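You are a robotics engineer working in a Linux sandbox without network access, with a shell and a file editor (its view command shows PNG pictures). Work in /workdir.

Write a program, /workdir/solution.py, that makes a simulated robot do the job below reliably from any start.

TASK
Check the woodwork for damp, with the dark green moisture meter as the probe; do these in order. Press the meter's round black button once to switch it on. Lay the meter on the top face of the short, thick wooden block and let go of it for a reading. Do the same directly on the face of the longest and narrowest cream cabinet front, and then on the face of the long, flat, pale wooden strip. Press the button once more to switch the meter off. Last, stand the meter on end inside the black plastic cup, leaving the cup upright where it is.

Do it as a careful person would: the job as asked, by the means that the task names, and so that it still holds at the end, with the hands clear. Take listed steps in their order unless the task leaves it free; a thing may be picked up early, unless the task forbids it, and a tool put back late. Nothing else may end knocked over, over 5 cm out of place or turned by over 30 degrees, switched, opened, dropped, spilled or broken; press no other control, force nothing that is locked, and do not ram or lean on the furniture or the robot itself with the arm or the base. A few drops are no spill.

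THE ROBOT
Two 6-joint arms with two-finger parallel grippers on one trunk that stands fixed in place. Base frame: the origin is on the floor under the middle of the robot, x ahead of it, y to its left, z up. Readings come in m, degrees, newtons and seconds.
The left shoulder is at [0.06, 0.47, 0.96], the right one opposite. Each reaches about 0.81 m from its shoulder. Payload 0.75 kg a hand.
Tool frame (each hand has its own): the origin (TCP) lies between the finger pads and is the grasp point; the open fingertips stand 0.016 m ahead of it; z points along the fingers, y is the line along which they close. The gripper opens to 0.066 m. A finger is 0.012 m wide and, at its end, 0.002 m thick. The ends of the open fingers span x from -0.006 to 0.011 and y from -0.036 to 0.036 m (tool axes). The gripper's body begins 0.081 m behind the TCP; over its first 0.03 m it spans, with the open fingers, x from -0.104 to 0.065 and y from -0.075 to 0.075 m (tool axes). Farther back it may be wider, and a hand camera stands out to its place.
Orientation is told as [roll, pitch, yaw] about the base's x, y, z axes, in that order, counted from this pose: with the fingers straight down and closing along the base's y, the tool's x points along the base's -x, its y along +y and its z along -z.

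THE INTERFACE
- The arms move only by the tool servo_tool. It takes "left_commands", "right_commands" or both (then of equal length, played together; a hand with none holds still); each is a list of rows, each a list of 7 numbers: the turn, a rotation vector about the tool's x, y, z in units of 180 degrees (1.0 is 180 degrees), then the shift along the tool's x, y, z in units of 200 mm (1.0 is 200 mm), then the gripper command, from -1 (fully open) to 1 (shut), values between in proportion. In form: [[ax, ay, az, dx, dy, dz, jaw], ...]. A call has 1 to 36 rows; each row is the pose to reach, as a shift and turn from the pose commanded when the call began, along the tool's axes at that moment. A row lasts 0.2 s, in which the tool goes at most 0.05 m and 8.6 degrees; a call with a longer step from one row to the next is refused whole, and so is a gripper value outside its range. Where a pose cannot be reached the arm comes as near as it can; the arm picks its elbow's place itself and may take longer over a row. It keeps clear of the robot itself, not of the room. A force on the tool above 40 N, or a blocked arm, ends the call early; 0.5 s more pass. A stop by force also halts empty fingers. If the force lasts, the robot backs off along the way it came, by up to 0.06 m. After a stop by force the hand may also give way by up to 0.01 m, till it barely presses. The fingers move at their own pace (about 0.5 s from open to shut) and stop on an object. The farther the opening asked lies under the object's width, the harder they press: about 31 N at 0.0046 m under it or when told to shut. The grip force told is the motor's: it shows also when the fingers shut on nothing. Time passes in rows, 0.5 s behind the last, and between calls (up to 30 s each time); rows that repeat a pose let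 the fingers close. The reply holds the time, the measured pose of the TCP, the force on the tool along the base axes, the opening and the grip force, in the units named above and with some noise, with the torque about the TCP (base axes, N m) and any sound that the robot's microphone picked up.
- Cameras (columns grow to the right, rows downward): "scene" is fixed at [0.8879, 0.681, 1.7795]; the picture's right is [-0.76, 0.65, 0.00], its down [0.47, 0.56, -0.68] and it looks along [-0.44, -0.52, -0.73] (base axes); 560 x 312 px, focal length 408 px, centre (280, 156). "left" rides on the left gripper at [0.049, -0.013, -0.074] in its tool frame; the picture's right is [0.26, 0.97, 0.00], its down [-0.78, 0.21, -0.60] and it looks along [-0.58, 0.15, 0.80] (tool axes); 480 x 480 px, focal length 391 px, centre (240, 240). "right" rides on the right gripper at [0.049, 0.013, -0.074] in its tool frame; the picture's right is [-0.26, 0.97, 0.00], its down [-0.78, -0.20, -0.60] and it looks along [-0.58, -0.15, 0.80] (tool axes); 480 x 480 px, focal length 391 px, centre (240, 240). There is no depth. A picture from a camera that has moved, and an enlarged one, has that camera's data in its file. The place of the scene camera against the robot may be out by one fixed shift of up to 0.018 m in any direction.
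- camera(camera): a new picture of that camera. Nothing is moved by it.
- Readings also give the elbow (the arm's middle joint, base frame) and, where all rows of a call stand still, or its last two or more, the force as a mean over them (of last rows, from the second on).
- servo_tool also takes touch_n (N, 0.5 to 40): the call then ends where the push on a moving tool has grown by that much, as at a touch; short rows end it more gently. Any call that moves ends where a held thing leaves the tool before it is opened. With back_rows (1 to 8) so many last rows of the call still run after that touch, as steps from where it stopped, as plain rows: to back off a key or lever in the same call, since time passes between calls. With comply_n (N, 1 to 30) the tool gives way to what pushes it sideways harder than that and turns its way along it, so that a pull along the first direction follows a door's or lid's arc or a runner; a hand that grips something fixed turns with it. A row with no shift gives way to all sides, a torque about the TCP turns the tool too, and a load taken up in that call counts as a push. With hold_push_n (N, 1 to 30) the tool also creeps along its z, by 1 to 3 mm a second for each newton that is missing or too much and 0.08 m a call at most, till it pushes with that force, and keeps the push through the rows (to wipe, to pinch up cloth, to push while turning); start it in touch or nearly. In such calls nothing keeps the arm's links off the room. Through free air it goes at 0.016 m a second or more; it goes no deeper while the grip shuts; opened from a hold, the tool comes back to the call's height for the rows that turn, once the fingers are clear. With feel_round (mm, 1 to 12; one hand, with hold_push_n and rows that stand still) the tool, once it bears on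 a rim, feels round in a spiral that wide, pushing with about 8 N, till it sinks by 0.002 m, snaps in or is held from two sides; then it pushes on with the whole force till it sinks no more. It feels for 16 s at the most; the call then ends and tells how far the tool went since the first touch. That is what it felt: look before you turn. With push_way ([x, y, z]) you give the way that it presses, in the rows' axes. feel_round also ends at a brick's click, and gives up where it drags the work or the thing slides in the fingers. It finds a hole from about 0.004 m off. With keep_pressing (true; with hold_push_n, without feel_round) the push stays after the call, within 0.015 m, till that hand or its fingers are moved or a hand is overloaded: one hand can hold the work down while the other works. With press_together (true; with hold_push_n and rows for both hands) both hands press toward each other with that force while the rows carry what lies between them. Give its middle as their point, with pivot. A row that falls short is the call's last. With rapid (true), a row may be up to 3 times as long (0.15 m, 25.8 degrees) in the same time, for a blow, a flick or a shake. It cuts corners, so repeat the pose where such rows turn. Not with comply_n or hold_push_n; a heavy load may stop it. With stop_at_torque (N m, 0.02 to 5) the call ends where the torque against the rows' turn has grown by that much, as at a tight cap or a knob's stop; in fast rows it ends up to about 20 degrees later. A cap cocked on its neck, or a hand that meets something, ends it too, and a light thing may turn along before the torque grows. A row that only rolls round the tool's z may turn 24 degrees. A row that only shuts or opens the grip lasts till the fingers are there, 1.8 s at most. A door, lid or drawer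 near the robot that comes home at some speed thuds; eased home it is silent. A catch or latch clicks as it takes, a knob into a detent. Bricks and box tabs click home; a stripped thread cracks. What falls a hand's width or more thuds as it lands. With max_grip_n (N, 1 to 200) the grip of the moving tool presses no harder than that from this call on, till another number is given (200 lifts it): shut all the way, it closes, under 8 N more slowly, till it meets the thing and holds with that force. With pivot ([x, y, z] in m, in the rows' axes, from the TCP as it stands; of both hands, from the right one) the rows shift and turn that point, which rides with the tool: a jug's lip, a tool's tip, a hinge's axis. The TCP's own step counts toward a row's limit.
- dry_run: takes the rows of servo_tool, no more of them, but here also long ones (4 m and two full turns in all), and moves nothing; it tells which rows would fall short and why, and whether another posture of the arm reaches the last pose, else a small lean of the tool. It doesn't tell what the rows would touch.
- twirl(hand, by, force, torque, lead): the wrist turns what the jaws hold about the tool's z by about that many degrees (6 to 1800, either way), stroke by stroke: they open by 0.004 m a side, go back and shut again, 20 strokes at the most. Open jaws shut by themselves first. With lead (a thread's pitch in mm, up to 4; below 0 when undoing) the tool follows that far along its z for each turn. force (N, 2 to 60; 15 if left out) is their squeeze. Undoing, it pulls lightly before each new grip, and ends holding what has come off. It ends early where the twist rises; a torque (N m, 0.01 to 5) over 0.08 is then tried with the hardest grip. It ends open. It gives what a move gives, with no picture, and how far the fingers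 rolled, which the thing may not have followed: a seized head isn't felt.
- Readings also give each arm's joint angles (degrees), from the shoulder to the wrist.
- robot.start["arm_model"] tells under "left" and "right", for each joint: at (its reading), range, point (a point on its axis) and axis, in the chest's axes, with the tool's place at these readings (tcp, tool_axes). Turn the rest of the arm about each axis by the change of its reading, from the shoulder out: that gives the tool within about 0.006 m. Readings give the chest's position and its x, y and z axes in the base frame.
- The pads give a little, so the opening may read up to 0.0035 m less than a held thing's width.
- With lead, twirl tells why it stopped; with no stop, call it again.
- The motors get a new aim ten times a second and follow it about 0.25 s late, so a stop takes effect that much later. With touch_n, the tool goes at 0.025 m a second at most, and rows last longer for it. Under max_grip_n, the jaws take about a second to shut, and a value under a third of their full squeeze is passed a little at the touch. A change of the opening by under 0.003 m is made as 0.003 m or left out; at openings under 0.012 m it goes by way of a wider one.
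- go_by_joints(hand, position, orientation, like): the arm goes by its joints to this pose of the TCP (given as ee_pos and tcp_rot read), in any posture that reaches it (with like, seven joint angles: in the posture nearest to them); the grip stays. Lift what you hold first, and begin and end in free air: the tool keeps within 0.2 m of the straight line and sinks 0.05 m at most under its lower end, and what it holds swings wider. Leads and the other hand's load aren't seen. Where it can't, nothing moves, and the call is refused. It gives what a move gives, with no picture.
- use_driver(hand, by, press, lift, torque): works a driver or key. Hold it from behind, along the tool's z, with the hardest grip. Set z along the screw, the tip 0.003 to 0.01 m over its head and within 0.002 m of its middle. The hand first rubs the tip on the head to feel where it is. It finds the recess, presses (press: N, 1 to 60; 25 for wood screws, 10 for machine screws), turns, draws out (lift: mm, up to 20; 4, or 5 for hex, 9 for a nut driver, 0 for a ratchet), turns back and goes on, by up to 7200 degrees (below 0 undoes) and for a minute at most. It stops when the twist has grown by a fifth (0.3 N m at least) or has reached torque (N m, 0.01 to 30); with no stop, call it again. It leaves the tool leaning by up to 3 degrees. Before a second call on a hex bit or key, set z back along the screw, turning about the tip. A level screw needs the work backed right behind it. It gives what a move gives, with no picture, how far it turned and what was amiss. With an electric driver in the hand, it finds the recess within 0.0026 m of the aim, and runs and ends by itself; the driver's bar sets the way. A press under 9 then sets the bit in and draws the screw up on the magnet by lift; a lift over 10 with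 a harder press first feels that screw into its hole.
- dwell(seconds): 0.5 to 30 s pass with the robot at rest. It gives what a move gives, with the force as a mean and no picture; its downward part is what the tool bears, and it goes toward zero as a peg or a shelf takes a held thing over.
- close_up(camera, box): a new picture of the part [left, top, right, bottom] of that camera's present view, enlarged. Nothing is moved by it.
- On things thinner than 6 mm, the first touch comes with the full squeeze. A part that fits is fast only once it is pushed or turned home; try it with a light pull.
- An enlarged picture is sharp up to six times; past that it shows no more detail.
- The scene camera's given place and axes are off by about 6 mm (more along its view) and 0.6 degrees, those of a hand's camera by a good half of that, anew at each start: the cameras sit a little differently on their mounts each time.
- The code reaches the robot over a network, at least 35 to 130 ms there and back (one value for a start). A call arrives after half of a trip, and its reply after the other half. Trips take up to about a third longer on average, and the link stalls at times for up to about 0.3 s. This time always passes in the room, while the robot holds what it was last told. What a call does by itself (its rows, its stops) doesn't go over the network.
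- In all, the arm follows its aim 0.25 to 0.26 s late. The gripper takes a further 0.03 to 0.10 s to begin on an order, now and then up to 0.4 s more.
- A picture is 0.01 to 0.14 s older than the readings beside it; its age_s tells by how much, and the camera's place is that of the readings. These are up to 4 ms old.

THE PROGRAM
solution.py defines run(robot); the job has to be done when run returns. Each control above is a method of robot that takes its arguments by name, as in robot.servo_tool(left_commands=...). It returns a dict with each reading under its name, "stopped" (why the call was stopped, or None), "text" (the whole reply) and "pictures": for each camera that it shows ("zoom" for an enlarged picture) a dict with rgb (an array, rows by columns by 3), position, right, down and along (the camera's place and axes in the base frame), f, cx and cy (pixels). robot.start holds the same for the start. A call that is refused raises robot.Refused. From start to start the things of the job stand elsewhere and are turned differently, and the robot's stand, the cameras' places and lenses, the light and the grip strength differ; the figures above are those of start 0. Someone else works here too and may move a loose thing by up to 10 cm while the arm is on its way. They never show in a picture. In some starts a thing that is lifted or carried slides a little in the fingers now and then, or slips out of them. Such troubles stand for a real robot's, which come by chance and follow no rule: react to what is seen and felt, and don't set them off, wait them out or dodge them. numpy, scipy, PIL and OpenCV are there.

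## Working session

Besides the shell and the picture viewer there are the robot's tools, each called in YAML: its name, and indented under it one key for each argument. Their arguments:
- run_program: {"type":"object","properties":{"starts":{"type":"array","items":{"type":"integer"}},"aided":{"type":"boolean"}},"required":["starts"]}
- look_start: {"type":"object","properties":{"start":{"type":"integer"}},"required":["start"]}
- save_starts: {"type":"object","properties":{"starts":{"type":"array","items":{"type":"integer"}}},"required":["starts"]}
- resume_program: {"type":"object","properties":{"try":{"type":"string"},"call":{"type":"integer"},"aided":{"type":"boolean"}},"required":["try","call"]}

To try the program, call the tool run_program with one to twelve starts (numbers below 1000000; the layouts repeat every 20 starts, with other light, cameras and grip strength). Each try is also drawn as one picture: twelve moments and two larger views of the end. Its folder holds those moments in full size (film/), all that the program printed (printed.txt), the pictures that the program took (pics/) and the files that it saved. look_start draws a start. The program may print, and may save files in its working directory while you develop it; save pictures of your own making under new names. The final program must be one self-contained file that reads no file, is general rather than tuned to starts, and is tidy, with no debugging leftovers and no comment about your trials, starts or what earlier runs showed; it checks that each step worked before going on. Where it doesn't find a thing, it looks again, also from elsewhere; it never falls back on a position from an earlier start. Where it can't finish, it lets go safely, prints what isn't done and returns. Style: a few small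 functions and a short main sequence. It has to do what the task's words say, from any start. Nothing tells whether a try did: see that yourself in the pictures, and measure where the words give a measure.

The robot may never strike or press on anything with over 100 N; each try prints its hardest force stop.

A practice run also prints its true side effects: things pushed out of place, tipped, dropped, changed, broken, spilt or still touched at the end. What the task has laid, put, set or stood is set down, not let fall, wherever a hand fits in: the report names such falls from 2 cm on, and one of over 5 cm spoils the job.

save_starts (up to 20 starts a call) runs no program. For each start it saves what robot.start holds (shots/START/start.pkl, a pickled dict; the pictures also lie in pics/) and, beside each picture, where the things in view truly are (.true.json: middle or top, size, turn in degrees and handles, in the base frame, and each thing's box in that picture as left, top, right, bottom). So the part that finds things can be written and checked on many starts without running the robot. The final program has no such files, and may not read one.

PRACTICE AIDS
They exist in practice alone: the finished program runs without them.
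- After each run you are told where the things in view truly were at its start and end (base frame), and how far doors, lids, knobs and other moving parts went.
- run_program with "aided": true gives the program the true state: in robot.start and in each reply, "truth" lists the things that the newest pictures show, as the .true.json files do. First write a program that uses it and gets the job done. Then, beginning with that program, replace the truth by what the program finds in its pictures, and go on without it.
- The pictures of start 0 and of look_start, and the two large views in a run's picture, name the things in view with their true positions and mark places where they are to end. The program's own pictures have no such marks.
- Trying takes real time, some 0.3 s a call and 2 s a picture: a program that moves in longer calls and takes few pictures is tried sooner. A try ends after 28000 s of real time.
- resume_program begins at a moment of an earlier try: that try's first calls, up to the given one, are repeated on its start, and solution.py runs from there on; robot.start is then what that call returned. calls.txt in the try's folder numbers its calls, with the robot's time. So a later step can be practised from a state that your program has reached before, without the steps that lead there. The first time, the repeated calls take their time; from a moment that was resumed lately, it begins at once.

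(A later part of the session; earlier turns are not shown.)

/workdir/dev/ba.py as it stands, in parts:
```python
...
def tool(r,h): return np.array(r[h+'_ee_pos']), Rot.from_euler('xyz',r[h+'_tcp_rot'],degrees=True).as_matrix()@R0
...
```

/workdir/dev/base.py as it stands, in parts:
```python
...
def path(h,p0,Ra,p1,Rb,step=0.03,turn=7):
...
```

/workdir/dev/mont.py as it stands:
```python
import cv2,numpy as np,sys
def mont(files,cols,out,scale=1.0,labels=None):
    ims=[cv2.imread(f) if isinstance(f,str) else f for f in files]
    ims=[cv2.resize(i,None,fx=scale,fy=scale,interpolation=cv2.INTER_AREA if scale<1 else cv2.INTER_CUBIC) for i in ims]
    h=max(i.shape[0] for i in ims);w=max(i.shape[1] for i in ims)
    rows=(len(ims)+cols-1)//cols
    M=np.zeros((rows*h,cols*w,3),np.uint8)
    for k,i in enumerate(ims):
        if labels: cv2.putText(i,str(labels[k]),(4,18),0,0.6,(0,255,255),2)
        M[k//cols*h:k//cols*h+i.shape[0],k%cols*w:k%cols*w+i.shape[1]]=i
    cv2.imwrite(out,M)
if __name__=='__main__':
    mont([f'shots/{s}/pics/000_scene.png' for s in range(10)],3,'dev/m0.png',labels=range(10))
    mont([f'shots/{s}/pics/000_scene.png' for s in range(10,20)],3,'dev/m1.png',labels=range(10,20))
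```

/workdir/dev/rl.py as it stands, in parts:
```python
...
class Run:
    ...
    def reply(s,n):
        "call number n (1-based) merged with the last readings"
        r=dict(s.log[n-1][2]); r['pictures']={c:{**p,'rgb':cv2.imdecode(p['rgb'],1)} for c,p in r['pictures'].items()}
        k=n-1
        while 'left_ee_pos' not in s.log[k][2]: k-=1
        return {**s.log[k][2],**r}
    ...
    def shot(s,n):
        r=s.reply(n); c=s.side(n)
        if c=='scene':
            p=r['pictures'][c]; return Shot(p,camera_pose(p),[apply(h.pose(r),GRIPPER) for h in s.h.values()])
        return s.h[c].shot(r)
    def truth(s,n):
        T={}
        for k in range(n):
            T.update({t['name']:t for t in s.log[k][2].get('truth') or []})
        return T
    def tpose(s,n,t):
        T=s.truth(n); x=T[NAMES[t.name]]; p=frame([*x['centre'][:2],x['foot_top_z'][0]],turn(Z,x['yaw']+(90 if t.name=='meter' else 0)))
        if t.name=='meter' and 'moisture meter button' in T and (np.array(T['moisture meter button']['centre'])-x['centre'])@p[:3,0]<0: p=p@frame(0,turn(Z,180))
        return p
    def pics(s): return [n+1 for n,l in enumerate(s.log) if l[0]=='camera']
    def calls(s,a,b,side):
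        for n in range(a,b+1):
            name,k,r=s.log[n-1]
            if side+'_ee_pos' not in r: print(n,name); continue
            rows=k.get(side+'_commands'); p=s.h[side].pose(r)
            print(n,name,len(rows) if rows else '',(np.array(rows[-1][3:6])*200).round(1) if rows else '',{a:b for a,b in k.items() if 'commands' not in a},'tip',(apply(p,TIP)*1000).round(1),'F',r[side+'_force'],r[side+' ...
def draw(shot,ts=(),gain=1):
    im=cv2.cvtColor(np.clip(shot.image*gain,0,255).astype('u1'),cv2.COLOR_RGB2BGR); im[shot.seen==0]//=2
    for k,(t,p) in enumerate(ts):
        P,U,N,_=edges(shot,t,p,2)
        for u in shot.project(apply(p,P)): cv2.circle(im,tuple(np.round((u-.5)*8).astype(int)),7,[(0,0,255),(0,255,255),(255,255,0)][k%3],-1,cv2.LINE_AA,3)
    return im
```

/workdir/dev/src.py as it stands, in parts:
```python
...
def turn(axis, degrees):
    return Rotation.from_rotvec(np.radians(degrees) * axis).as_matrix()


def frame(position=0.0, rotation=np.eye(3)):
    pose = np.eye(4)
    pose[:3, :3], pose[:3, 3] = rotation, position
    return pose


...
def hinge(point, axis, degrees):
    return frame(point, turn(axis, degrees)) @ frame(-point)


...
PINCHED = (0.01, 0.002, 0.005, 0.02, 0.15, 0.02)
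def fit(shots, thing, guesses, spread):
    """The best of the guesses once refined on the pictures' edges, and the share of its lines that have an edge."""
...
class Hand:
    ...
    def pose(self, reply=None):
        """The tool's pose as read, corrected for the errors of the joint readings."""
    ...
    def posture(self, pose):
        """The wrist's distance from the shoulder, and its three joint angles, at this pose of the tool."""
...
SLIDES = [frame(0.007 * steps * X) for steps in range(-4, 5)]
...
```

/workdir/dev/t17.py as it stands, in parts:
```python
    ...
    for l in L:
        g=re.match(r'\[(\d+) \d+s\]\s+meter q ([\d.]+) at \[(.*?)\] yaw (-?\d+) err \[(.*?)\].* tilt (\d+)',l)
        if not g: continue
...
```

```bash
cd /workdir; cat > dev/lag.py <<'E'
import sys; sys.path.insert(0,'dev')
from rl import *
IDX=(0,1,3,4,5,6)
def fk(h,q):
    T=frame(h.chest); m=h.model
    for j,a in zip(IDX,q): T=T@hinge(np.array(m['point'][j]),np.array(m['axis'][j]),a-m['at'][j])
    return T@frame(m['tcp'],np.array(m['tool_axes']).T)
def read(h,o):
    return frame(o[h.side+'_ee_pos'],Rotation.from_euler('xyz',o[h.side+'_tcp_rot'],degrees=True).as_matrix()@turn(Y,180))
def ik(h,T,q0,D):
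    def f(q):
        d=inv(T)@fk(h,q)@D; return np.r_[d[:3,3]*5,Rotation.from_matrix(d[:3,:3]).as_rotvec()]
    return least_squares(f,q0).x
def chain(r,side):
    h=r.h[side]; C=read(h,r.start); out=[]
    for n,(name,k,o) in enumerate(r.log,1):
        rows=k.get(side+'_commands')
        if not rows: continue
        M=read(h,o); step=lambda row:frame(np.array(row[3:6])*.2,Rotation.from_rotvec(np.array(row[:3])*np.pi).as_matrix())
        st=o['stopped'] or ''; C0=C
        if 'measured one' in st or 'out of reach' in o['text']: C=M
        elif st:
            Cs=[C]+[C@step(x) for x in rows]; a,b=Cs[0][:3,3],Cs[-1][:3,3]; u=(M[:3,3]-a)@(b-a)/((b-a)@(b-a)); i=int(np.clip(round(u*len(rows)),0,len(rows)))
            C=frame(a+u*(b-a),Cs[i][:3,:3])
        else: C=C@step(rows[-1])
        q=np.array(o[side+'_joint angles'])[list(IDX)]; D=inv(fk(h,q))@M
        out.append(dict(n=n,C=C,M=M,q=q,qc=ik(h,C,q,D),F=o[side+'_force'],st=st,D=D,w=o[side+'_gripper_width'],rows=len(rows),touch='touch_n' in k,far='out of reach' in o['text']))
    return out
if __name__=='__main__':
    r=Run(sys.argv[1]); L=chain(r,sys.argv[2]); a,b=map(int,sys.argv[3:5]); prev=None
    for x in L:
        if prev and a<=x['n']<=b: print(x['n'],x['rows'],'dqc',(x['qc']-prev['qc']).round(1),'lag',(x['q']-x['qc']).round(1),'M-C',((x['M']-x['C'])[:3,3]*1000).round(),'F',np.round(x['F']),x['st'][:7],'FAR'*x['far'])
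        prev=x
E
python3 dev/lag.py 012_start42 right 24 124 | sed 's/  */ /g'
```

```text
26 18 dqc [ -4.6 34.4 -17.5 -1.3 -52.1 -128.7] lag [-0.1 -0.1 0.1 0.7 1. -0.2] M-C [-3. 1. -2.] F [-13. 2. -6.] 
29 9 dqc [ 38.6 25.6 -37.5 -52.6 38. 21.8] lag [-0.4 -0.6 1. 0.8 -0.7 -0.3] M-C [ 0. -2. -2.] F [-19. -12. -10.] 
32 10 dqc [ -3.8 -18.5 28.3 19.1 1.9 69.2] lag [ 0.2 1.8 -0.5 -0. -0.1 -0.4] M-C [ 5. 4. -10.] F [15. 10. 5.] 
35 20 dqc [-47.7 0.2 4.8 84.9 -1.4 55.3] lag [ 0. -0. 0.3 -0.3 -0.1 -0.3] M-C [-1. -0. -2.] F [-14. 7. -7.] 
38 10 dqc [ 18.8 12.5 -32.1 -19.2 -14.4 89.6] lag [-0.2 -0.4 0.7 0.3 0.3 -0. ] M-C [-2. -2. -1.] F [-16. -1. -8.] 
41 7 dqc [-18.5 8.3 -0.7 20.3 -2.4 19.2] lag [-0.1 0.2 0.5 0.3 -0.1 -0.3] M-C [ 0. -1. -4.] F [-23. 9. -9.] 
44 13 dqc [ 50.1 -11.9 14.3 -67.7 -10.8 3.7] lag [-0.5 -0.3 0.4 0.8 -0.1 -0.4] M-C [ 0. -3. -1.] F [-16. -10. -8.] 
47 8 dqc [-28.7 -4.2 19.5 41.1 -15.5 -0.7] lag [ 0.3 -0. -0.5 -0.3 0.1 0.4] M-C [1. 3. 3.] F [-2. 1. 3.] 
48 1 dqc [-0.3 -0.1 3.4 -0.4 -0.8 -0.7] lag [ 0.2 0.2 -0.3 0.5 0.4 -0.1] M-C [-0. 3. 0.] F [6. 1. 5.] 
51 21 dqc [ 12.2 7. -11.1 -33. 17.7 -111.7] lag [-0.2 -0. 0.2 0.6 0.1 0.3] M-C [-1. -0. -1.] F [-18. -6. -5.] 
54 5 dqc [-0. 0.1 -0.2 -0. 0.2 0. ] lag [-0.2 0. 0. 0.6 0.1 -0.4] M-C [-1. 0. -1.] F [-5. -1. 2.] 
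55 7 dqc [-1.2 7.3 -1.4 0.4 -7.2 -1.6] lag [-0.2 0.2 -0.2 0.6 0.7 -0.6] M-C [-2. -1. -1.] F [-18. -4. -1.] 
56 1 dqc [ 0.5 -0.2 0.8 0.2 -0.9 0.2] lag [-0.3 0.5 -1. 0.5 1.2 -0.3] M-C [ 1. -2. 0.] F [-6. -1. 2.] 
57 3 dqc [ 0. 0.3 2.1 -0.1 -2.5 -0.1] lag [-0.1 0.2 -0.9 0.3 0.9 -0.3] M-C [ 1. -0. 3.] F [4. 0. 6.] 
58 14 dqc [-0.1 0.6 0.5 0.1 -1. 0.1] lag [-0. -0.2 0.3 0.1 -0.2 0. ] M-C [-1. -0. 0.] F [-8. -2. -2.] stopped 
59 4 dqc [ 0.2 -1.5 -4.8 0.6 6.8 -1. ] lag [-0.1 1.2 -1.1 0.3 1.6 -0.3] M-C [-1. -1. -6.] F [-8. -3. -6.] 
60 5 dqc [ 0. 0. -0. 0. -0. -0.1] lag [-0.1 1.1 -1.3 0.3 1.7 -0.2] M-C [-0. -0. -5.] F [-5. -3. -4.] 
61 11 dqc [-14.2 9.2 -26.8 40.7 41.3 33.1] lag [ 0. 1. -2.5 0.1 1.2 1. ] M-C [2. 0. 3.] F [-26. -0. -8.] 
66 10 dqc [ -3.4 -3.3 14.8 12.3 -47.2 35.8] lag [-0.1 2.7 -2.1 -0.8 2. 0.9] M-C [ 2. -1. -19.] F [28. -1. 3.] 
70 20 dqc [ 23.1 -28.4 47.5 -65.6 -15.9 -50.9] lag [-0.2 1.4 -1.4 1.4 1.1 -0.7] M-C [ 2. 1. -5.] F [14. 4. -3.] 
73 5 dqc [-2.8 8.2 -7. 3.8 -3.7 -7. ] lag [ 0.1 -0.5 -0.8 1. 2.2 -0.8] M-C [-3. 1. 5.] F [-12. -4. 0.] 
74 2 dqc [-0.3 1.8 -0.2 0.1 -1. 0.2] lag [-0. -0.5 -0.6 1.2 1.5 -1.2] M-C [-1. 1. 6.] F [-9. -2. 1.] 
75 2 dqc [ 0.1 1.1 1.1 -0.8 -1.5 1.1] lag [-0.2 -0.4 -1.3 1.1 1.6 -1.2] M-C [2. 0. 9.] F [ 4. -0. 6.] 
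76 1 dqc [ 0.2 -0.1 0.8 0. -0.1 0.1] lag [-0.3 -0.2 -1.2 1.3 1.2 -1.5] M-C [ 3. -0. 7.] F [ 1. -0. 3.] 
77 7 dqc [-0.1 2.3 1.6 -2. -3.9 2.3] lag [-0.2 -0.9 -0.7 1.9 1.3 -2.1] M-C [0. 0. 9.] F [2. 0. 6.] 
78 5 dqc [-0. 0. 0. 0.3 -0.1 -0.2] lag [-0.1 -0.9 -0.7 1.3 1.3 -1.2] M-C [0. 0. 9.] F [-4. -2. 5.] 
79 4 dqc [ 0.4 -5.4 -4.5 3.4 9.6 -4.2] lag [-0.4 1.6 -0.1 1.2 1. -1.1] M-C [ -3. -3. -16.] F [ 1. 0. -10.] 
80 2 dqc [ 0.1 -2.1 -0.9 -0.7 0.5 0.6] lag [-0.5 1.9 -0.5 1.3 1.3 -1.6] M-C [ -2. -3. -16.] F [ 1. -0. -10.] 
81 8 dqc [ -4.7 31.8 -56.6 8.2 22.6 -15.4] lag [ 0.1 0.4 -1.1 0.5 1.9 -0.2] M-C [-3. 1. -0.] F [-27. -6. -7.] 
82 2 dqc [-1. 2.2 0.8 -1.2 -0.9 1.1] lag [ 0.1 0.7 -2.3 0.9 2.2 -0.7] M-C [-1. 4. 4.] F [4. 2. 6.] 
86 2 dqc [ 0.2 0.2 2.4 -0.9 -1.3 1.4] lag [-0. 0.8 -1.4 1.1 1.6 -0.8] M-C [-2. 2. -3.] F [11. 3. 4.] 
87 1 dqc [ 0.2 -0.6 -0. -0.2 0. -0.2] lag [-0.2 1.3 -2.4 0.6 2.4 -0.5] M-C [-1. -1. -3.] F [-27. -7. -6.] 
88 1 dqc [ 0.1 -0.4 0.9 0.4 -0.9 -0.2] lag [-0.2 1.8 -2.1 0.3 2.2 -0.3] M-C [ -1. -2. -10.] F [20. 4. 3.] 
89 1 dqc [ 0. -0.6 -0.2 0.5 0.4 -0.4] lag [-0.1 2.4 -1.8 0.3 2. -0.1] M-C [ -1. -1. -18.] F [-7. -3. -6.] 
90 1 dqc [-0.1 -0.5 -0.4 -0.1 0.3 -0.1] lag [-0. 2.8 -1.6 0.7 1.8 -0.4] M-C [ -2. 1. -25.] F [-4. -2. -8.] 
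91 5 dqc [-0.3 0.3 3.8 -0.8 -4.6 1.1] lag [ 0.2 2.6 -5.6 1.5 6.1 -1.5] M-C [-3. 5. -1.] F [ 4. -0. 0.] stopped 
92 6 dqc [-0.1 0.3 1.4 -0.3 -1.7 0.4] lag [ 0.3 2.3 -5.2 1.8 6. -1.7] M-C [-4. 6. -1.] F [18. 3. 4.] stopped 
93 5 dqc [ 0. -0.1 0. 0. 0. 0.1] lag [ 0.3 2.3 -5.2 1.7 6.4 -1.6] M-C [-6. 6. -2.] F [-13. -3. -4.] 
94 10 dqc [ 1.5 -13.4 9.6 -0.4 4.2 0.9] lag [-0.1 4.6 -7.2 1.7 7. -2.2] M-C [ 2. 3. -12.] F [25. 6. 3.] 
98 17 dqc [-16.6 -0.4 -2. 57.3 -1.2 69. ] lag [ 0.4 3.1 -7.7 -3.1 5.5 5.6] M-C [2. 4. 6.] F [-24. 2. -8.] 
99 2 dqc [-0.3 2.4 0.2 -0.9 -0.7 1.1] lag [ 0.4 1.8 -6. -2.1 4.8 4.9] M-C [-0. 6. 12.] F [ 2. -0. 6.] 
102 17 dqc [ 16.1 0.8 0.9 -56.1 1.8 -70.4] lag [-0. 1.8 -5.7 1.9 6.5 -1.6] M-C [-3. 3. 9.] F [-24. -6. -6.] 
105 5 dqc [ -1. 11.6 -16.4 1.4 2.4 -3.7] lag [ 0.6 3.3 -8.5 1.1 8.3 -0.9] M-C [-5. 7. 6.] F [-29. -7. -5.] 
106 2 dqc [-0.4 -0.1 2.9 0.1 -3.1 0.6] lag [ 0.5 4. -7.7 1.1 8. -1.5] M-C [-5. 7. -7.] F [21. 5. 4.] 
107 2 dqc [ 0.3 -2. 1.9 -0.1 -1.1 0.5] lag [ 0.3 5.1 -7.5 1.5 7.4 -1.6] M-C [ -3. 5. -19.] F [34. 9. 2.] 
108 2 dqc [ 0.2 -1.3 0.2 -0.3 0.5 0. ] lag [ 0.2 5.5 -7.7 1.3 7.5 -1.6] M-C [ -2. 4. -23.] F [ 4. 1. -6.] 
109 1 dqc [ 0. -0.3 -0.1 0.2 0. 0. ] lag [ 0.2 5.6 -8.8 1.2 8.3 -1.5] M-C [ -2. 4. -18.] F [17. 4. -1.] 
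110 1 dqc [-0.1 0.3 0.4 0.2 -0.4 -0.2] lag [ 0.3 4.9 -7.5 1.1 7.5 -1.2] M-C [ -3. 5. -18.] F [34. 7. 4.] 
111 7 dqc [-0.1 1.1 1.7 -0.2 -2.7 0.3] lag [ 0.5 3.8 -8.5 1.5 9. -1.5] M-C [-4. 7. -1.] F [10. 2. 2.] stopped 
112 7 dqc [-0.1 0.5 0.9 -0.1 -1.1 0.1] lag [ 0.5 3.4 -7.6 1.7 8.5 -1.6] M-C [-5. 7. -1.] F [-14. -3. -6.] stopped 
113 4 dqc [-0. 0.5 0.5 -0.4 -0.9 0.3] lag [ 0.4 2.9 -6.8 2. 8. -1.9] M-C [-6. 8. -1.] F [-0. 0. -4.] stopped 
114 2 dqc [ 0.1 0.5 0.2 -0.4 -0.3 0.2] lag [ 0.3 2.5 -6. 2.1 7.4 -2.1] M-C [-6. 7. -0.] F [21. 6. 4.] stopped 
115 5 dqc [ 0. -0. 0.2 0. -0. -0.1] lag [ 0.4 2.4 -5.6 1.7 7.1 -1.4] M-C [-6. 7. -1.] F [16. 4. 1.] 
116 4 dqc [ 0.5 -1.9 -8.3 0.7 10.1 -1.4] lag [ 0.2 4.4 -11.3 1.2 9.7 -1.6] M-C [-3. 4. 10.] F [-28. -7. -8.] 
117 1 dqc [-0.4 2.4 -2.8 0.3 1.3 0.1] lag [ 0.5 4.9 -12.4 1.2 10.7 -1.7] M-C [-5. 6. 10.] F [-26. -6. -7.] 
118 26 dqc [ 44.2 -26.6 54.8 19.7 -20.3 -48.9] lag [-0. -0.4 -4.1 0.4 7.7 1.1] M-C [-5. -1. 20.] F [-2. -4. -3.] 
119 3 dqc [ 0.7 -4.1 -0.6 2.2 0.9 -2.4] lag [-0.1 1.1 -4.8 0.3 7.7 1.4] M-C [-4. -0. 11.] F [ 1. 1. -10.] 
120 4 dqc [ -1.1 5.2 4.5 3.4 -10.1 -4.9] lag [ 0.4 -2.3 -3.6 -0.6 7.4 2.2] M-C [-8. 2. 33.] F [0. 2. 5.] 
121 2 dqc [ 0. 2.3 0.4 0.1 -0.1 -0.2] lag [ 0.2 -2.6 -3. -0.2 7. 1.5] M-C [-7. 2. 33.] F [2. 2. 4.] 
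124 2 dqc [ 0.5 1.2 1. 0.2 -2.7 0.1] lag [ 0.2 -3. -2.6 -0.3 7.2 1.5] M-C [-7. 0. 33.] F [2. 2. 4.] 
```

```bash
cd /workdir; cat > /tmp/a.py <<'E'
import sys; sys.path.insert(0,'dev')
from lag import *
A=[];B=[];S=[]
for nm in ('012_start42','012_start52','012_start35','012_start44','012_start59','012_start49'):
  r=Run(nm)
  for side in ('right','left'):
    h=r.h[side]; prev=r.start; 
    for n,(name,k,o) in enumerate(r.log,1):
        rows=k.get(side+'_commands')
        if rows and not o['stopped'] and 'out of reach' not in o['text']:
            d=np.array(rows[-1][3:6])*.2; M0,M1=read(h,prev),read(h,o); T0,T1=h.pose(prev),h.pose(o)
            e_read=(M1-M0)[:3,3]-M0[:3,:3]@d; e_true=(T1-T0)[:3,3]-T0[:3,:3]@d; e_mix=(T1-T0)[:3,3]-M0[:3,:3]@d
            A.append([norm(d),*e_read,*e_true,*e_mix,h.posture(T1)[0],(M0[:3,:3]@d)[2],n>50])
        if side+'_ee_pos' in o: prev=o
A=np.array(A); A=A[A[:,-1]>0]
for lo,hi in ((.001,.01),(.01,.03),(.03,.1),(.1,.25),(.25,1)):
    m=(A[:,0]>lo)&(A[:,0]<hi); print(lo,hi,m.sum())
    for nm,c in (('read',1),('true',4),('mix',7)):
        E=A[m,c:c+3]*1000; print('   ',nm,'xy 50/95/max',np.percentile(norm(E[:,:2],axis=1),(50,95,100)).round(),'z',np.percentile(E[:,2],(0,5,50,95,100)).round())
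for lo,hi in ((.3,.45),(.45,.53),(.53,.57),(.57,.585),(.585,.61)):
  for sg,nm in ((-1,'down'),(1,'up')):
    m=(A[:,10]>lo)&(A[:,10]<hi)&(A[:,0]<.1)&(sg*A[:,11]>.003); print(lo,hi,nm,m.sum(),np.percentile(A[m,9]*1000,(0,5,50,95,100)).round())
E
python3 /tmp/a.py
```

```text
0.001 0.01 94
    read xy 50/95/max [1. 3. 4.] z [-13.  -9.  -1.   4.   8.]
    true xy 50/95/max [1. 3. 4.] z [-13.  -9.  -1.   4.   8.]
    mix xy 50/95/max [1. 3. 4.] z [-13.  -9.  -1.   4.   8.]
0.01 0.03 258
    read xy 50/95/max [2. 5. 6.] z [-28. -11.   0.  10.  22.]
    true xy 50/95/max [2. 5. 6.] z [-28. -11.   1.  10.  22.]
    mix xy 50/95/max [2. 5. 6.] z [-28. -11.   0.  10.  22.]
0.03 0.1 251
    read xy 50/95/max [3. 6. 8.] z [-33. -21.  -0.  16.  23.]
    true xy 50/95/max [ 4.  8. 11.] z [-33. -22.  -1.  18.  31.]
    mix xy 50/95/max [3. 6. 8.] z [-33. -21.  -1.  17.  28.]
0.1 0.25 79
    read xy 50/95/max [3. 5. 7.] z [-32. -29.   3.  23.  26.]
    true xy 50/95/max [ 8. 18. 27.] z [-32. -28.   3.  23.  30.]
    mix xy 50/95/max [ 4. 10. 13.] z [-32. -28.   3.  21.  30.]
0.25 1 89
    read xy 50/95/max [5. 8. 9.] z [-19. -11.  -3.  15.  23.]
    true xy 50/95/max [15. 37. 45.] z [-41. -37.  -5.  30.  48.]
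    mix xy 50/95/max [ 8. 18. 21.] z [-20. -16.  -1.  17.  22.]
0.3 0.45 down 88 [-9. -3.  2. 12. 20.]
0.3 0.45 up 53 [-25. -24.  -6.   1.   3.]
0.45 0.53 down 80 [-6. -2.  2. 15. 23.]
0.45 0.53 up 34 [-33. -18.   0.  16.  23.]
0.53 0.57 down 80 [-15.  -8.   1.  18.  22.]
0.53 0.57 up 80 [-27. -21.  -6.   5.  24.]
0.57 0.585 down 23 [-14. -13.   1.  12.  15.]
0.57 0.585 up 23 [-19. -14.  -1.  17.  28.]
0.585 0.61 down 52 [-28. -20.  -0.  13.  15.]
0.585 0.61 up 58 [-28. -15.  -3.  11.  16.]
```

```bash
cd /workdir; cat > dev/ctx.py <<'E'
import sys
name=sys.argv[1]; k=int(sys.argv[2]) if len(sys.argv)>2 else 6
L=open(f'runs/{name}/notes.txt').read().splitlines(); last=-1
for i,l in enumerate(L):
    if 'MISHAP' in l:
        for j in range(max(i-k,last+1),i+1): print(L[j][:150])
        last=i; print('--')
E
for s in 35 49 50 59 44; do echo "## $s"; python3 dev/ctx.py 012_start$s 6; done; cat > /tmp/a.py <<'E'
import sys; sys.path.insert(0,'dev')
from rl import *
r=Run('012_start35'); r.calls(104,112,'right')
r=Run('012_start59'); r.calls(52,59,'right'); print(r.truth(56)['moisture meter button']['centre'], r.b.right.posture(r.b.right.pose(r.reply(56))))
r=Run('012_start44'); r.calls(166,171,'left'); print([ (r.truth(n)['moisture meter']['centre'],r.truth(n)['moisture meter']['tilt']) for n in range(166,173)])
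E
python3 /tmp/a.py | cut -c1-200
```

```text
## 35
[100 194s] rec meter [0.5]
[100 194s]     meter q 0.73 at [ 0.687 -0.211  0.908] yaw -159 err [-0.2  1.3 -1.3] -0.9 tilt 0
[100 194s] plan right cabinet front 73.7 lean 32 tip [0.    0.    0.013] posture [  0.45  29.44  35.63 -53.22]
[103 200s]     meter q 0.82 at [ 0.687 -0.21   0.907] yaw -158 err [ 0.4  1.5 -2.5] -0.3 tilt 0
[109 207s] pre [ 2.4 -0.8  3.4]
[111 208s] sink 2 [ 1.3 -0.4 28.6] True [1.1, -0.2, -0.4]
[111 208s] MISHAP the fingers do not get down beside the meter
--
## 49
[224 405s] watch cup 0.44 0.61 [-36. -28.]
[224 405s] plan right cup 3.3 lean 35 tip [ 0.038 -0.001  0.013] posture [  0.43 -70.86  39.43 -81.07]
[227 407s] watch cup 0.43 0.47 [36. 28.]
[229 409s] hold 0.86 [-0.8 -0.4  1.2] [-0.2  0.4 -0.5]
[229 409s]     meter q 0.86 at [ 0.515 -0.155  1.023] yaw -58 err [-2.3  1.7  0.4] 30.8 tilt 89
[229 409s]     cup q 0.30 at [ 0.516 -0.147  0.887] yaw 7 err [-39.4 -18.1   0.3] 6.9 tilt 0
[229 409s] MISHAP the cup does not show under the meter
--
[260 466s] watch cup 0.44 0.59 [-40. -32.]
[260 466s] plan right cup 3.4 lean 35 tip [ 0.039 -0.     0.013] posture [  0.51 -58.05  72.52 -76.19]
[262 469s] watch cup 0.42 0.45 [40. 32.]
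[264 470s] hold 0.89 [-0.   0.2  0.4] [-0.4 -0.9 -0.7]
[264 470s]     meter q 0.89 at [ 0.509 -0.16   1.022] yaw -23 err [-1.1  0.6  0.2] 6.1 tilt 88
[264 470s]     cup q 0.29 at [ 0.523 -0.165  0.894] yaw 22 err [-32.  -35.9   7. ] 22.2 tilt 0
[264 470s] MISHAP the cup does not show under the meter
--
## 50
[111 230s] width 0.0544
[119 243s] hold 0.79 [15.  -0.6  4.1] [-0.5 -1.6 -0.7]
[119 243s]     meter q 0.79 at [ 0.363 -0.017  0.896] yaw -93 err [  2.2 -15.5   1.1] -0.8 tilt 1
[122 248s] sink 1 [2.5 5.9 2. ] False [2.1, 0.5, 9.7]
[127 257s]     meter q 0.83 at [0.368 0.023 0.869] yaw -92 err [ 2.1  0.6 -1.5] -0.6 tilt 0
[127 257s] laid [ 1.6 23.1 -1.5]
[127 257s] MISHAP the meter does not lie well on the cabinet front
--
## 59
[52 126s]     meter q 0.78 at [ 0.539 -0.255  0.868] yaw 180 err [ 2.6  0.9 -2.7] -0.4 tilt 0
[57 136s] heard click
[57 136s] press [ 0.1 -0.6  1. ] click [-13.2, -6.9, -2.0]
[62 143s] rec meter [0.57]
[62 143s]     meter q 0.80 at [ 0.537 -0.254  0.868] yaw 179 err [ 2.1  1.7 -2.6] -1.8 tilt 0
[62 143s] display 0.97
[62 143s] MISHAP the display did not change
--
[75 162s] press [-0.3 -0.   2.9] None [-2.1, 0.0, -2.2]
[76 162s] press [-0.8 -0.7  3.3] None [5.1, 2.1, 4.1]
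[77 164s] press [ 0.  -0.1  1.8] None [-2.5, -1.2, -1.9]
[82 172s] rec meter [0.56]
[82 172s]     meter q 0.76 at [ 0.537 -0.254  0.869] yaw 179 err [ 1.7  1.7 -1.7] -1.8 tilt 0
[82 172s] display 0.96
[82 172s] MISHAP the display did not change
--
## 44
[162 290s]     meter q 0.90 at [0.408 0.208 0.86 ] yaw 88 err [ 0.3  0.1 -3.4] -0.2 tilt 0
[166 295s] pre [-0.3  0.2  1.2]
[167 297s] sink 1 [-2.3 -0.7  1.1] False [2.9, -2.0, 6.4]
[167 297s] at [-1.2 -2.3 -0.8] 1.1
[168 299s] width 0.0544
[170 302s] STOP stopped in row 2 (left hand): the held thing left the tool; the commanded pose is now the measured o
[170 302s] MISHAP the meter slipped from the fingers
--
104 servo_tool 8 [-12.9   1.4  74.3] {} tip [ 686.3 -210.2  945.2] F [-31.7, -13.3, -7.5] 0.0659  
105 servo_tool 2 [ 5.4 -0.6 10.4] {} tip [ 689.1 -209.2  939.3] F [-2.2, 0.4, 4.4] 0.0659  
106 servo_tool 1 [ 4.7 -0.6  3.9] {} tip [ 687.7 -210.   924.8] F [14.7, 8.1, 6.2] 0.0659  
107 servo_tool 1 [-4.  -0.1 -7.7] {} tip [ 687. -212.  922.] F [24.1, 9.6, 2.0] 0.0659  
108 servo_tool 2 [-6.6  1.2 -9.5] {} tip [ 686.8 -212.4  923.1] F [26.2, 9.9, 1.0] 0.0659  
109 servo_tool 2 [-6.3  1.4 -8.4] {} tip [ 687.3 -211.4  929.4] F [-2.8, -2.0, -7.8] 0.0659  
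110 servo_tool 6 [11.7  0.9 19.7] {'touch_n': 12} tip [ 688.2 -211.1  934.8] F [-7.0, -3.9, -0.4] 0.0659 stopped in row 1 (right hand): the force on the tool changed by as muc 
111 servo_tool 8 [15.4  0.8 23.7] {'touch_n': 12} tip [ 688.7 -210.8  935.2] F [1.1, -0.2, -0.4] 0.0659 stopped in row 1 (right hand): the force on the tool changed by as muc 
112 servo_tool 7 [-24.8  -0.1 -55.3] {} tip [ 682.6 -213.6  985.8] F [17.7, 7.5, 0.6] 0.0659  
52 camera
53 servo_tool 5 [0. 0. 0.] {} tip [ 520.9 -251.9  991.9] F [-21.9, -11.9, -8.2] 0.0  
54 servo_tool 8 [-3.1 -5.9 74.6] {} tip [ 529.1 -256.4  922.5] F [5.5, 2.3, 6.4] 0.0  
55 servo_tool 1 [0.8 3.9 5.2] {} tip [ 527.5 -256.1  915.3] F [-5.6, -3.4, 1.0] 0.0  
56 servo_tool 3 [-0.3  2.9 11. ] {} tip [ 526.9 -254.2  905.1] F [5.6, 3.4, 5.9] 0.0  
57 servo_tool 13 [ 0.1  1.  24.8] {'touch_n': 10} tip [ 526.4 -254.1  893.3] F [-13.2, -6.9, -2.0] 0.0 stopped in row 12 (right hand): the force on the tool changed by as mu click
58 servo_tool 4 [ -0.2   0.4 -39. ] {} tip [ 521.9 -252.1  920.5] F [-9.3, -5.0, -7.9] 0.0  
59 servo_tool 5 [0. 0. 0.] {} tip [ 522.4 -250.8  922.6] F [-3.0, -1.6, -4.3] 0.066  
[0.522, -0.256, 0.889] (np.float64(0.5421749528057747), np.float64(-0.25336123143148515), np.float64(80.29763379391771), np.float64(-4.254737146322773))
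166 servo_tool 1 [ 3.4 -5.5  4.1] {} tip [408.5 207.4 885.6] F [5.6, -1.5, 5.3] 0.0659  
167 servo_tool 7 [ 9.6 -0.3 24.2] {'touch_n': 12} tip [406.  207.3 860.7] F [2.9, -2.0, 6.4] 0.0659  
168 servo_tool 5 [0. 0. 0.] {} tip [405.9 207.4 860.3] F [1.5, -0.3, 7.0] 0.0544  
169 servo_tool 3 [-17.3   0.  -46.9] {} tip [402.2 209.9 889.6] F [-1.8, 1.1, -10.6] 0.0544  
170 servo_tool 2 [ -8.7   2.5 -19.1] {} tip [407.2 207.2 912.8] F [-0.9, -1.2, -0.3] 0.0 stopped in row 2 (left hand): the held thing left the tool; the comman 
171 servo_tool 7 [-20.7   0.1 -56.3] {} tip [406.4 206.7 959.9] F [-0.1, -0.4, -8.7] 0.0  
[([0.408, 0.208, 0.863], 0), ([0.408, 0.208, 0.863], 0), ([0.406, 0.208, 0.863], 0), ([0.402, 0.211, 0.892], 2), ([0.402, 0.212, 0.863], 0), ([0.402, 0.212, 0.863], 0), ([0.402, 0.212, 0.863], 0)]
```

```bash
cd /workdir; grep -n -E "press|display|heard" runs/012_start59/notes.txt | cut -c1-120; cat > /tmp/a.py <<'E'
import sys; sys.path.insert(0,'dev')
from rl import *
r=Run('012_start59'); print(r.pics()[14:30])
for n in (56,57,58,74,75,76,77,78): print(n,r.truth(n)['moisture meter button'],r.log[n-1][2].get('heard'))
print(r.log[56][2]['text'])
P=[n for n in r.pics() if 48<n<104 and r.side(n)=='right']
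mont([draw(r.shot(n),gain=1.3) for n in P][:10],5,'dev/o.png',.55); print(P)
for nm in ('012_start42','012_start52','012_start35','012_start44','012_start59','012_start49','012_start50','012_start23'):
  r=Run(nm)
  for side in ('right','left'):
    h=r.h[side]; prev=r.start; F=[]
    for n,(name,k,o) in enumerate(r.log,1):
        if k.get(side+'_commands') and n>50 and (h.pose(o)-h.pose(prev))[2,3]<-.01 and h.pose(o)[2,3]>.93: F.append(o[side+'_force'][2])
        if side+'_ee_pos' in o: prev=o
    if F: print(nm,side,len(F),np.percentile(F,(50,90,100)).round(1))
E
python3 /tmp/a.py | cut -c1-250
```

```text
22:[49 118s] display 0.98
24:[57 136s] heard click
25:[57 136s] press [ 0.1 -0.6  1. ] click [-13.2, -6.9, -2.0]
28:[62 143s] display 0.97
29:[62 143s] MISHAP the display did not change
32:[67 149s] display 0.97
34:[75 162s] press [-0.3 -0.   2.9] None [-2.1, 0.0, -2.2]
35:[76 162s] press [-0.8 -0.7  3.3] None [5.1, 2.1, 4.1]
36:[77 164s] press [ 0.  -0.1  1.8] None [-2.5, -1.2, -1.9]
39:[82 172s] display 0.96
40:[82 172s] MISHAP the display did not change
43:[87 178s] display 0.97
45:[95 192s] heard click
46:[95 192s] press [ 1.  -1.3 -3.1] click [7.5, 2.2, 13.9]
49:[101 200s] display 0.22
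115:[236 406s] display 0.21
117:[244 421s] heard click
118:[244 421s] press [-0.4 -1.   2.8] click [-12.9, -16.5, -3.5]
121:[249 429s] display 0.96
[46, 49, 52, 62, 67, 70, 82, 87, 90, 101, 103, 107, 108, 111, 122, 124]
56 {'name': 'moisture meter button', 'centre': [0.522, -0.256, 0.889], 'handles': [[0.522, -0.256, 0.893]], 'moves': 'slides', 'axis': [0.0, 0.0, -1.0], 'now': -0.0, 'shut_open': [0.0, 0.004]} None
57 {'name': 'moisture meter button', 'centre': [0.521, -0.256, 0.888], 'handles': [[0.521, -0.256, 0.892]], 'moves': 'slides', 'axis': [0.0, 0.0, -1.0], 'now': 0.0011, 'shut_open': [0.0, 0.004]} click
58 {'name': 'moisture meter button', 'centre': [0.52, -0.256, 0.889], 'handles': [[0.52, -0.256, 0.893]], 'moves': 'slides', 'axis': [0.0, 0.0, -1.0], 'now': -0.0, 'shut_open': [0.0, 0.004]} None
74 {'name': 'moisture meter button', 'centre': [0.52, -0.256, 0.889], 'handles': [[0.52, -0.256, 0.893]], 'moves': 'slides', 'axis': [0.0, 0.0, -1.0], 'now': -0.0, 'shut_open': [0.0, 0.004]} None
75 {'name': 'moisture meter button', 'centre': [0.52, -0.256, 0.889], 'handles': [[0.52, -0.256, 0.893]], 'moves': 'slides', 'axis': [0.0, 0.0, -1.0], 'now': -0.0, 'shut_open': [0.0, 0.004]} None
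76 {'name': 'moisture meter button', 'centre': [0.52, -0.256, 0.889], 'handles': [[0.52, -0.256, 0.893]], 'moves': 'slides', 'axis': [0.0, 0.0, -1.0], 'now': -0.0, 'shut_open': [0.0, 0.004]} None
77 {'name': 'moisture meter button', 'centre': [0.52, -0.256, 0.889], 'handles': [[0.52, -0.256, 0.893]], 'moves': 'slides', 'axis': [0.0, 0.0, -1.0], 'now': -0.0, 'shut_open': [0.0, 0.004]} None
78 {'name': 'moisture meter button', 'centre': [0.52, -0.256, 0.889], 'handles': [[0.52, -0.256, 0.893]], 'moves': 'slides', 'axis': [0.0, 0.0, -1.0], 'now': -0.0, 'shut_open': [0.0, 0.004]} None
t: 135.5
left_ee_pos: [0.2616, 0.4634, 1.1098]
left_tcp_rot: [-4.5, 3.2, -1.2]
left_force: [-0.4, 0.0, -1.0]
left_moment: [0.01, -0.01, -0.06]
left_gripper_width: 0.066
left_grip_force: 0.2
left_joint angles: [-2.4, -26.7, 0.0, 106.4, 4.4, 103.8, -2.6]
left_elbow: [-0.022, 0.4673, 1.2549]
right_ee_pos: [0.529, -0.2529, 0.9071]
right_tcp_rot: [-4.3, 0.8, 29.6]
right_force: [-13.2, -6.9, -2.0]
right_moment: [0.02, -0.26, 0.03]
right_gripper_width: 0.0
right_grip_force: 25.7
right_joint angles: [26.5, 36.0, 0.0, 65.8, -4.4, 78.8, -2.3]
right_elbow: [0.2609, -0.3701, 1.1681]
right joints allow a turn about the tool's z of: [170.0, -170.0]
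chest position: [0.0002, -0.0001, 0.9599]
chest axes: [[1.0, 0.0, 0.0], [0.0, 1.0, 0.0], [0.0, 0.0, 1.0]]
heard: click
stopped in row 12 (right hand): the force on the tool changed by as much as was asked; the commanded pose now lies on the row's line, as far along as the tool got
[49, 52, 62, 67, 70, 82, 87, 90, 101, 103]
012_start42 right 34 [-5.3  4.4  5.7]
012_start42 left 3 [-4.3  2.4  4.1]
012_start52 right 33 [-0.8  5.4  5.9]
012_start35 right 23 [-0.7  6.1  7.1]
012_start35 left 4 [-1.2  2.4  2.9]
012_start44 right 21 [-1.2  5.4  5.8]
012_start44 left 4 [2.  3.4 3.9]
012_start59 right 22 [2.  6.8 8.6]
012_start59 left 6 [5.1 7.5 7.7]
012_start49 right 33 [-0.1  5.1  6. ]
012_start49 left 4 [-2.4  4.8  5.2]
012_start50 right 21 [-0.4  4.8  6. ]
012_start50 left 4 [3.5 6.3 6.6]
012_start23 right 19 [1.8 4.6 5.4]
012_start23 left 5 [4.1 5.7 5.9]
```

View /workdir/dev/o.png

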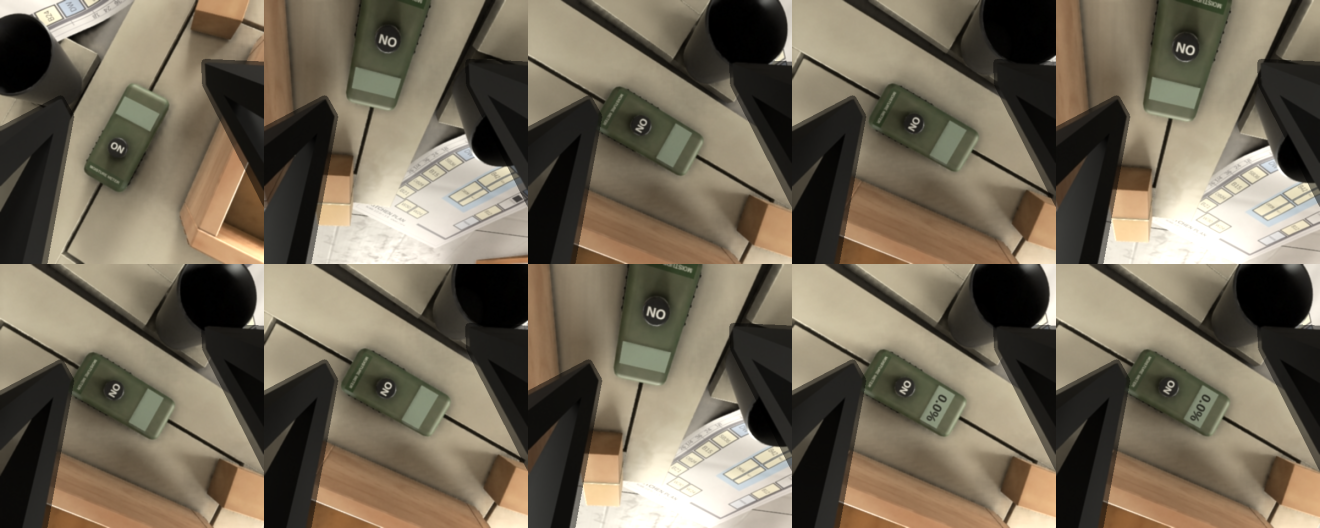

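```bash
cd /workdir; cat > dev/t21.py <<'E'
import sys; sys.path.insert(0,'dev')
from rl import *
import re
cur2.note=lambda *a:None
def cases(name):
    r=Run(name); L=open(f'runs/{name}/notes.txt').read().splitlines()
    for a,b in zip(L,L[1:]):
        g=re.match(r'\[(\d+) \d+s\] hold ([\d.]+) \[(.*?)\] \[(.*?)\]',a)
        if g: yield r,int(g[1]),np.array(g[3].split(),float)/1000,np.array(g[4].split(),float),b
def prior(r,n):
    "held as the program believed it, from the last fit before the grip"
    side=r.side(n); h=r.h[side]; k=n
    while r.reply(k-1)[side+'_gripper_width']<.06: k-=1
    L=open(f'runs/{r.name}/notes.txt').read().splitlines(); last=None
    for l in L:
        g=re.match(r'\[(\d+) \d+s\]\s+meter q ([\d.]+) at \[(.*?)\] yaw (-?\d+)',l)
        if g and int(g[1])<k: last=g
    p=frame(np.array(last[3].split(),float)-.013*Z,turn(Z,float(last[4]))); held=inv(h.pose(r.reply(k)))@p; held[1,3]=0
    return held
if __name__=='__main__':
  ims=[]
  for name in sys.argv[1:]:
    for r,n,d,w,line in cases(name):
        r.name=name; sh=r.shot(n); tool=r.h[r.side(n)].pose(r.reply(n)); held=prior(r,n); m=r.b.meter; p0=tool@held
        out=[]
        for s in SLIDES[2:7]:
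            p,q=fit([sh],m,[p0@s],PINCHED); D=inv(p0)@p; out.append(f"{D[0,3]*1000:5.1f},{D[2,3]*1000:4.1f},{np.degrees(D[0,2]):4.1f} q{q:.2f}")
        print(name[4:],n,' | '.join(out),'<',d[0]*1000,w[1],line[line.index('err'):][:26])
        if abs(d[0])>.008 or abs(w[1])>4: ims.append(draw(sh,[(m,fit([sh],m,[p0],PINCHED)[0]),(m,p0@frame(d,Rotation.from_rotvec(w,degrees=True).as_matrix()))],1.4))
  if ims: mont(ims[:3],3,'dev/o.png',.9)
E
python3 dev/t21.py 012_start50 012_start52 012_start35
```

```text
start50 88 -14.8,-2.3,-1.1 q0.57 |   1.8, 0.5,-2.0 q0.68 |   4.3, 1.3,-3.0 q0.69 |   5.3,-0.2,-0.7 q0.64 |   5.3,-0.5,-0.4 q0.60 < 4.3 -7.2 err [ 5.6 -1.8  0.1] -0.8 
start50 119 -15.6, 1.7, 4.2 q0.65 |  -4.2, 2.0, 2.0 q0.66 |  -0.2, 2.1, 0.8 q0.74 |   1.5, 2.2, 3.3 q0.70 |   9.0, 2.3, 3.4 q0.60 < 15.0 -1.6 err [  2.2 -15.5   1.1] -0
start50 145 -18.7,-8.1, 0.7 q0.45 |  -5.7,-6.3,-4.9 q0.47 |  -3.2,-8.9, 1.2 q0.97 |  -2.9,-8.6, 1.1 q0.96 |   5.8,-6.3, 6.2 q0.44 < -2.9 1.1 err [ 5.2 -3.7 -0.3] 0.1 t
start50 173  -7.0,-7.4, 3.2 q0.77 |  -7.0,-7.4, 3.2 q0.77 |  -2.0,-4.0,11.2 q0.57 |  12.3,-5.5,-1.7 q0.48 |  13.8,-2.5,-5.3 q0.41 < -7.0 3.2 err [7.5 6.2 4.5] -0.1 til
start50 203 -13.7,-0.2,-2.3 q0.54 |  -9.1, 3.9, 5.2 q0.68 |  -8.9, 4.0, 5.0 q0.70 |  -2.5, 1.7, 7.7 q0.52 |   0.9,-0.5, 6.2 q0.56 < -9.1 5.6 err [ 7.7  6.9 -1.2] -1.6 
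start50 259  -5.3, 0.2, 0.4 q0.82 |  -1.9, 0.7, 0.6 q0.79 |  -2.1, 0.7, 0.7 q0.81 |   5.5, 1.6, 1.7 q0.64 |  10.7, 1.4, 3.6 q0.59 < -4.8 0.3 err [ 6.1 -2.1 -5.5] 4.5 t
start52 86 -13.3, 1.5,-0.7 q0.59 |  -2.2, 1.1, 1.9 q0.63 |  -1.8, 3.1,-0.1 q0.78 |   2.3, 1.2,-1.8 q0.69 |  10.3, 2.0, 3.4 q0.46 < -2.2 -0.2 err [-1.9  2.1  0.8] 0.0 t
start52 126 -13.4, 1.5,-0.7 q0.62 |  -2.9, 0.5, 2.8 q0.58 |  -2.3, 1.5, 1.4 q0.64 |   2.5, 1.0,-2.1 q0.63 |  10.6, 2.6, 2.0 q0.55 < -5.0 -8.9 err [-6.4  4.3 -0.2] -0.9 
start52 166  -7.8, 0.8,-3.3 q0.77 |  -2.0, 1.5,-0.5 q0.86 |  -1.5, 1.3,-0.8 q0.87 |  -1.5, 1.2,-0.7 q0.84 |  12.9,-0.6, 2.7 q0.71 < -1.1 -0.6 err [-4.   0.9 -1.1] -0.2 
start52 211 -12.2, 2.3,-3.2 q0.62 |  -7.0, 1.9,-1.7 q0.70 |  -0.9, 1.4,-0.1 q0.89 |  -0.8, 1.4,-0.2 q0.87 |  12.4, 0.1, 3.4 q0.66 < -0.9 -0.1 err [-4.1  1.8 -0.6] -0.5 
start52 256 -12.4, 2.5,-5.1 q0.66 |  -5.5, 2.5,-2.1 q0.70 |  -0.9, 2.9, 0.2 q0.91 |   6.4, 2.0, 1.8 q0.67 |  13.7, 0.9, 3.2 q0.64 < -1.5 0.6 err [-4.8  0.7  0.3] -0.2 
start35 86 -11.2,-1.8,-1.6 q0.63 |  -5.3,-0.1,-1.2 q0.53 |   0.3, 1.0,-0.4 q0.80 |   1.9,-0.1, 2.4 q0.71 |   7.9,-0.2, 0.4 q0.62 < 0.2 -0.5 err [-0.1  0.1 -0.2] -0.5 
start35 135  -8.5, 1.8,-4.4 q0.58 |  -2.8, 0.8,-1.0 q0.69 |   2.5, 1.5, 0.2 q0.79 |   9.4, 4.4,-1.1 q0.75 |  10.3, 2.6, 1.6 q0.65 < 1.6 0.1 err [-0.   2.   0.3] -0.2 
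start35 165 -15.1, 7.2,-3.6 q0.58 |  -9.2, 6.2, 0.4 q0.59 |  -1.6, 5.8, 1.0 q0.87 |   2.2, 1.7,-1.9 q0.72 |  10.3, 2.6, 7.2 q0.58 < -1.0 0.9 err [-0.1 -1.3 -1.8] 0.2 t
start35 197 -14.8, 1.8,-2.4 q0.62 |  -6.6, 1.4,-0.4 q0.64 |  -0.5, 1.0, 0.4 q0.88 |  -0.4, 1.1, 0.3 q0.85 |  12.9, 0.9, 0.8 q0.55 < -2.6 2.2 err [ 0.3 -1.  -2.8] -0.4 
start35 253  -4.7, 0.5, 0.7 q0.83 |  -0.6, 1.6, 0.0 q0.91 |  -0.5, 1.7,-0.0 q0.89 |   1.6, 0.4, 2.6 q0.70 |  11.2, 1.8, 3.2 q0.48 < -0.3 0.0 err [ 0.7 -0.1  0.3] 38.6 
```

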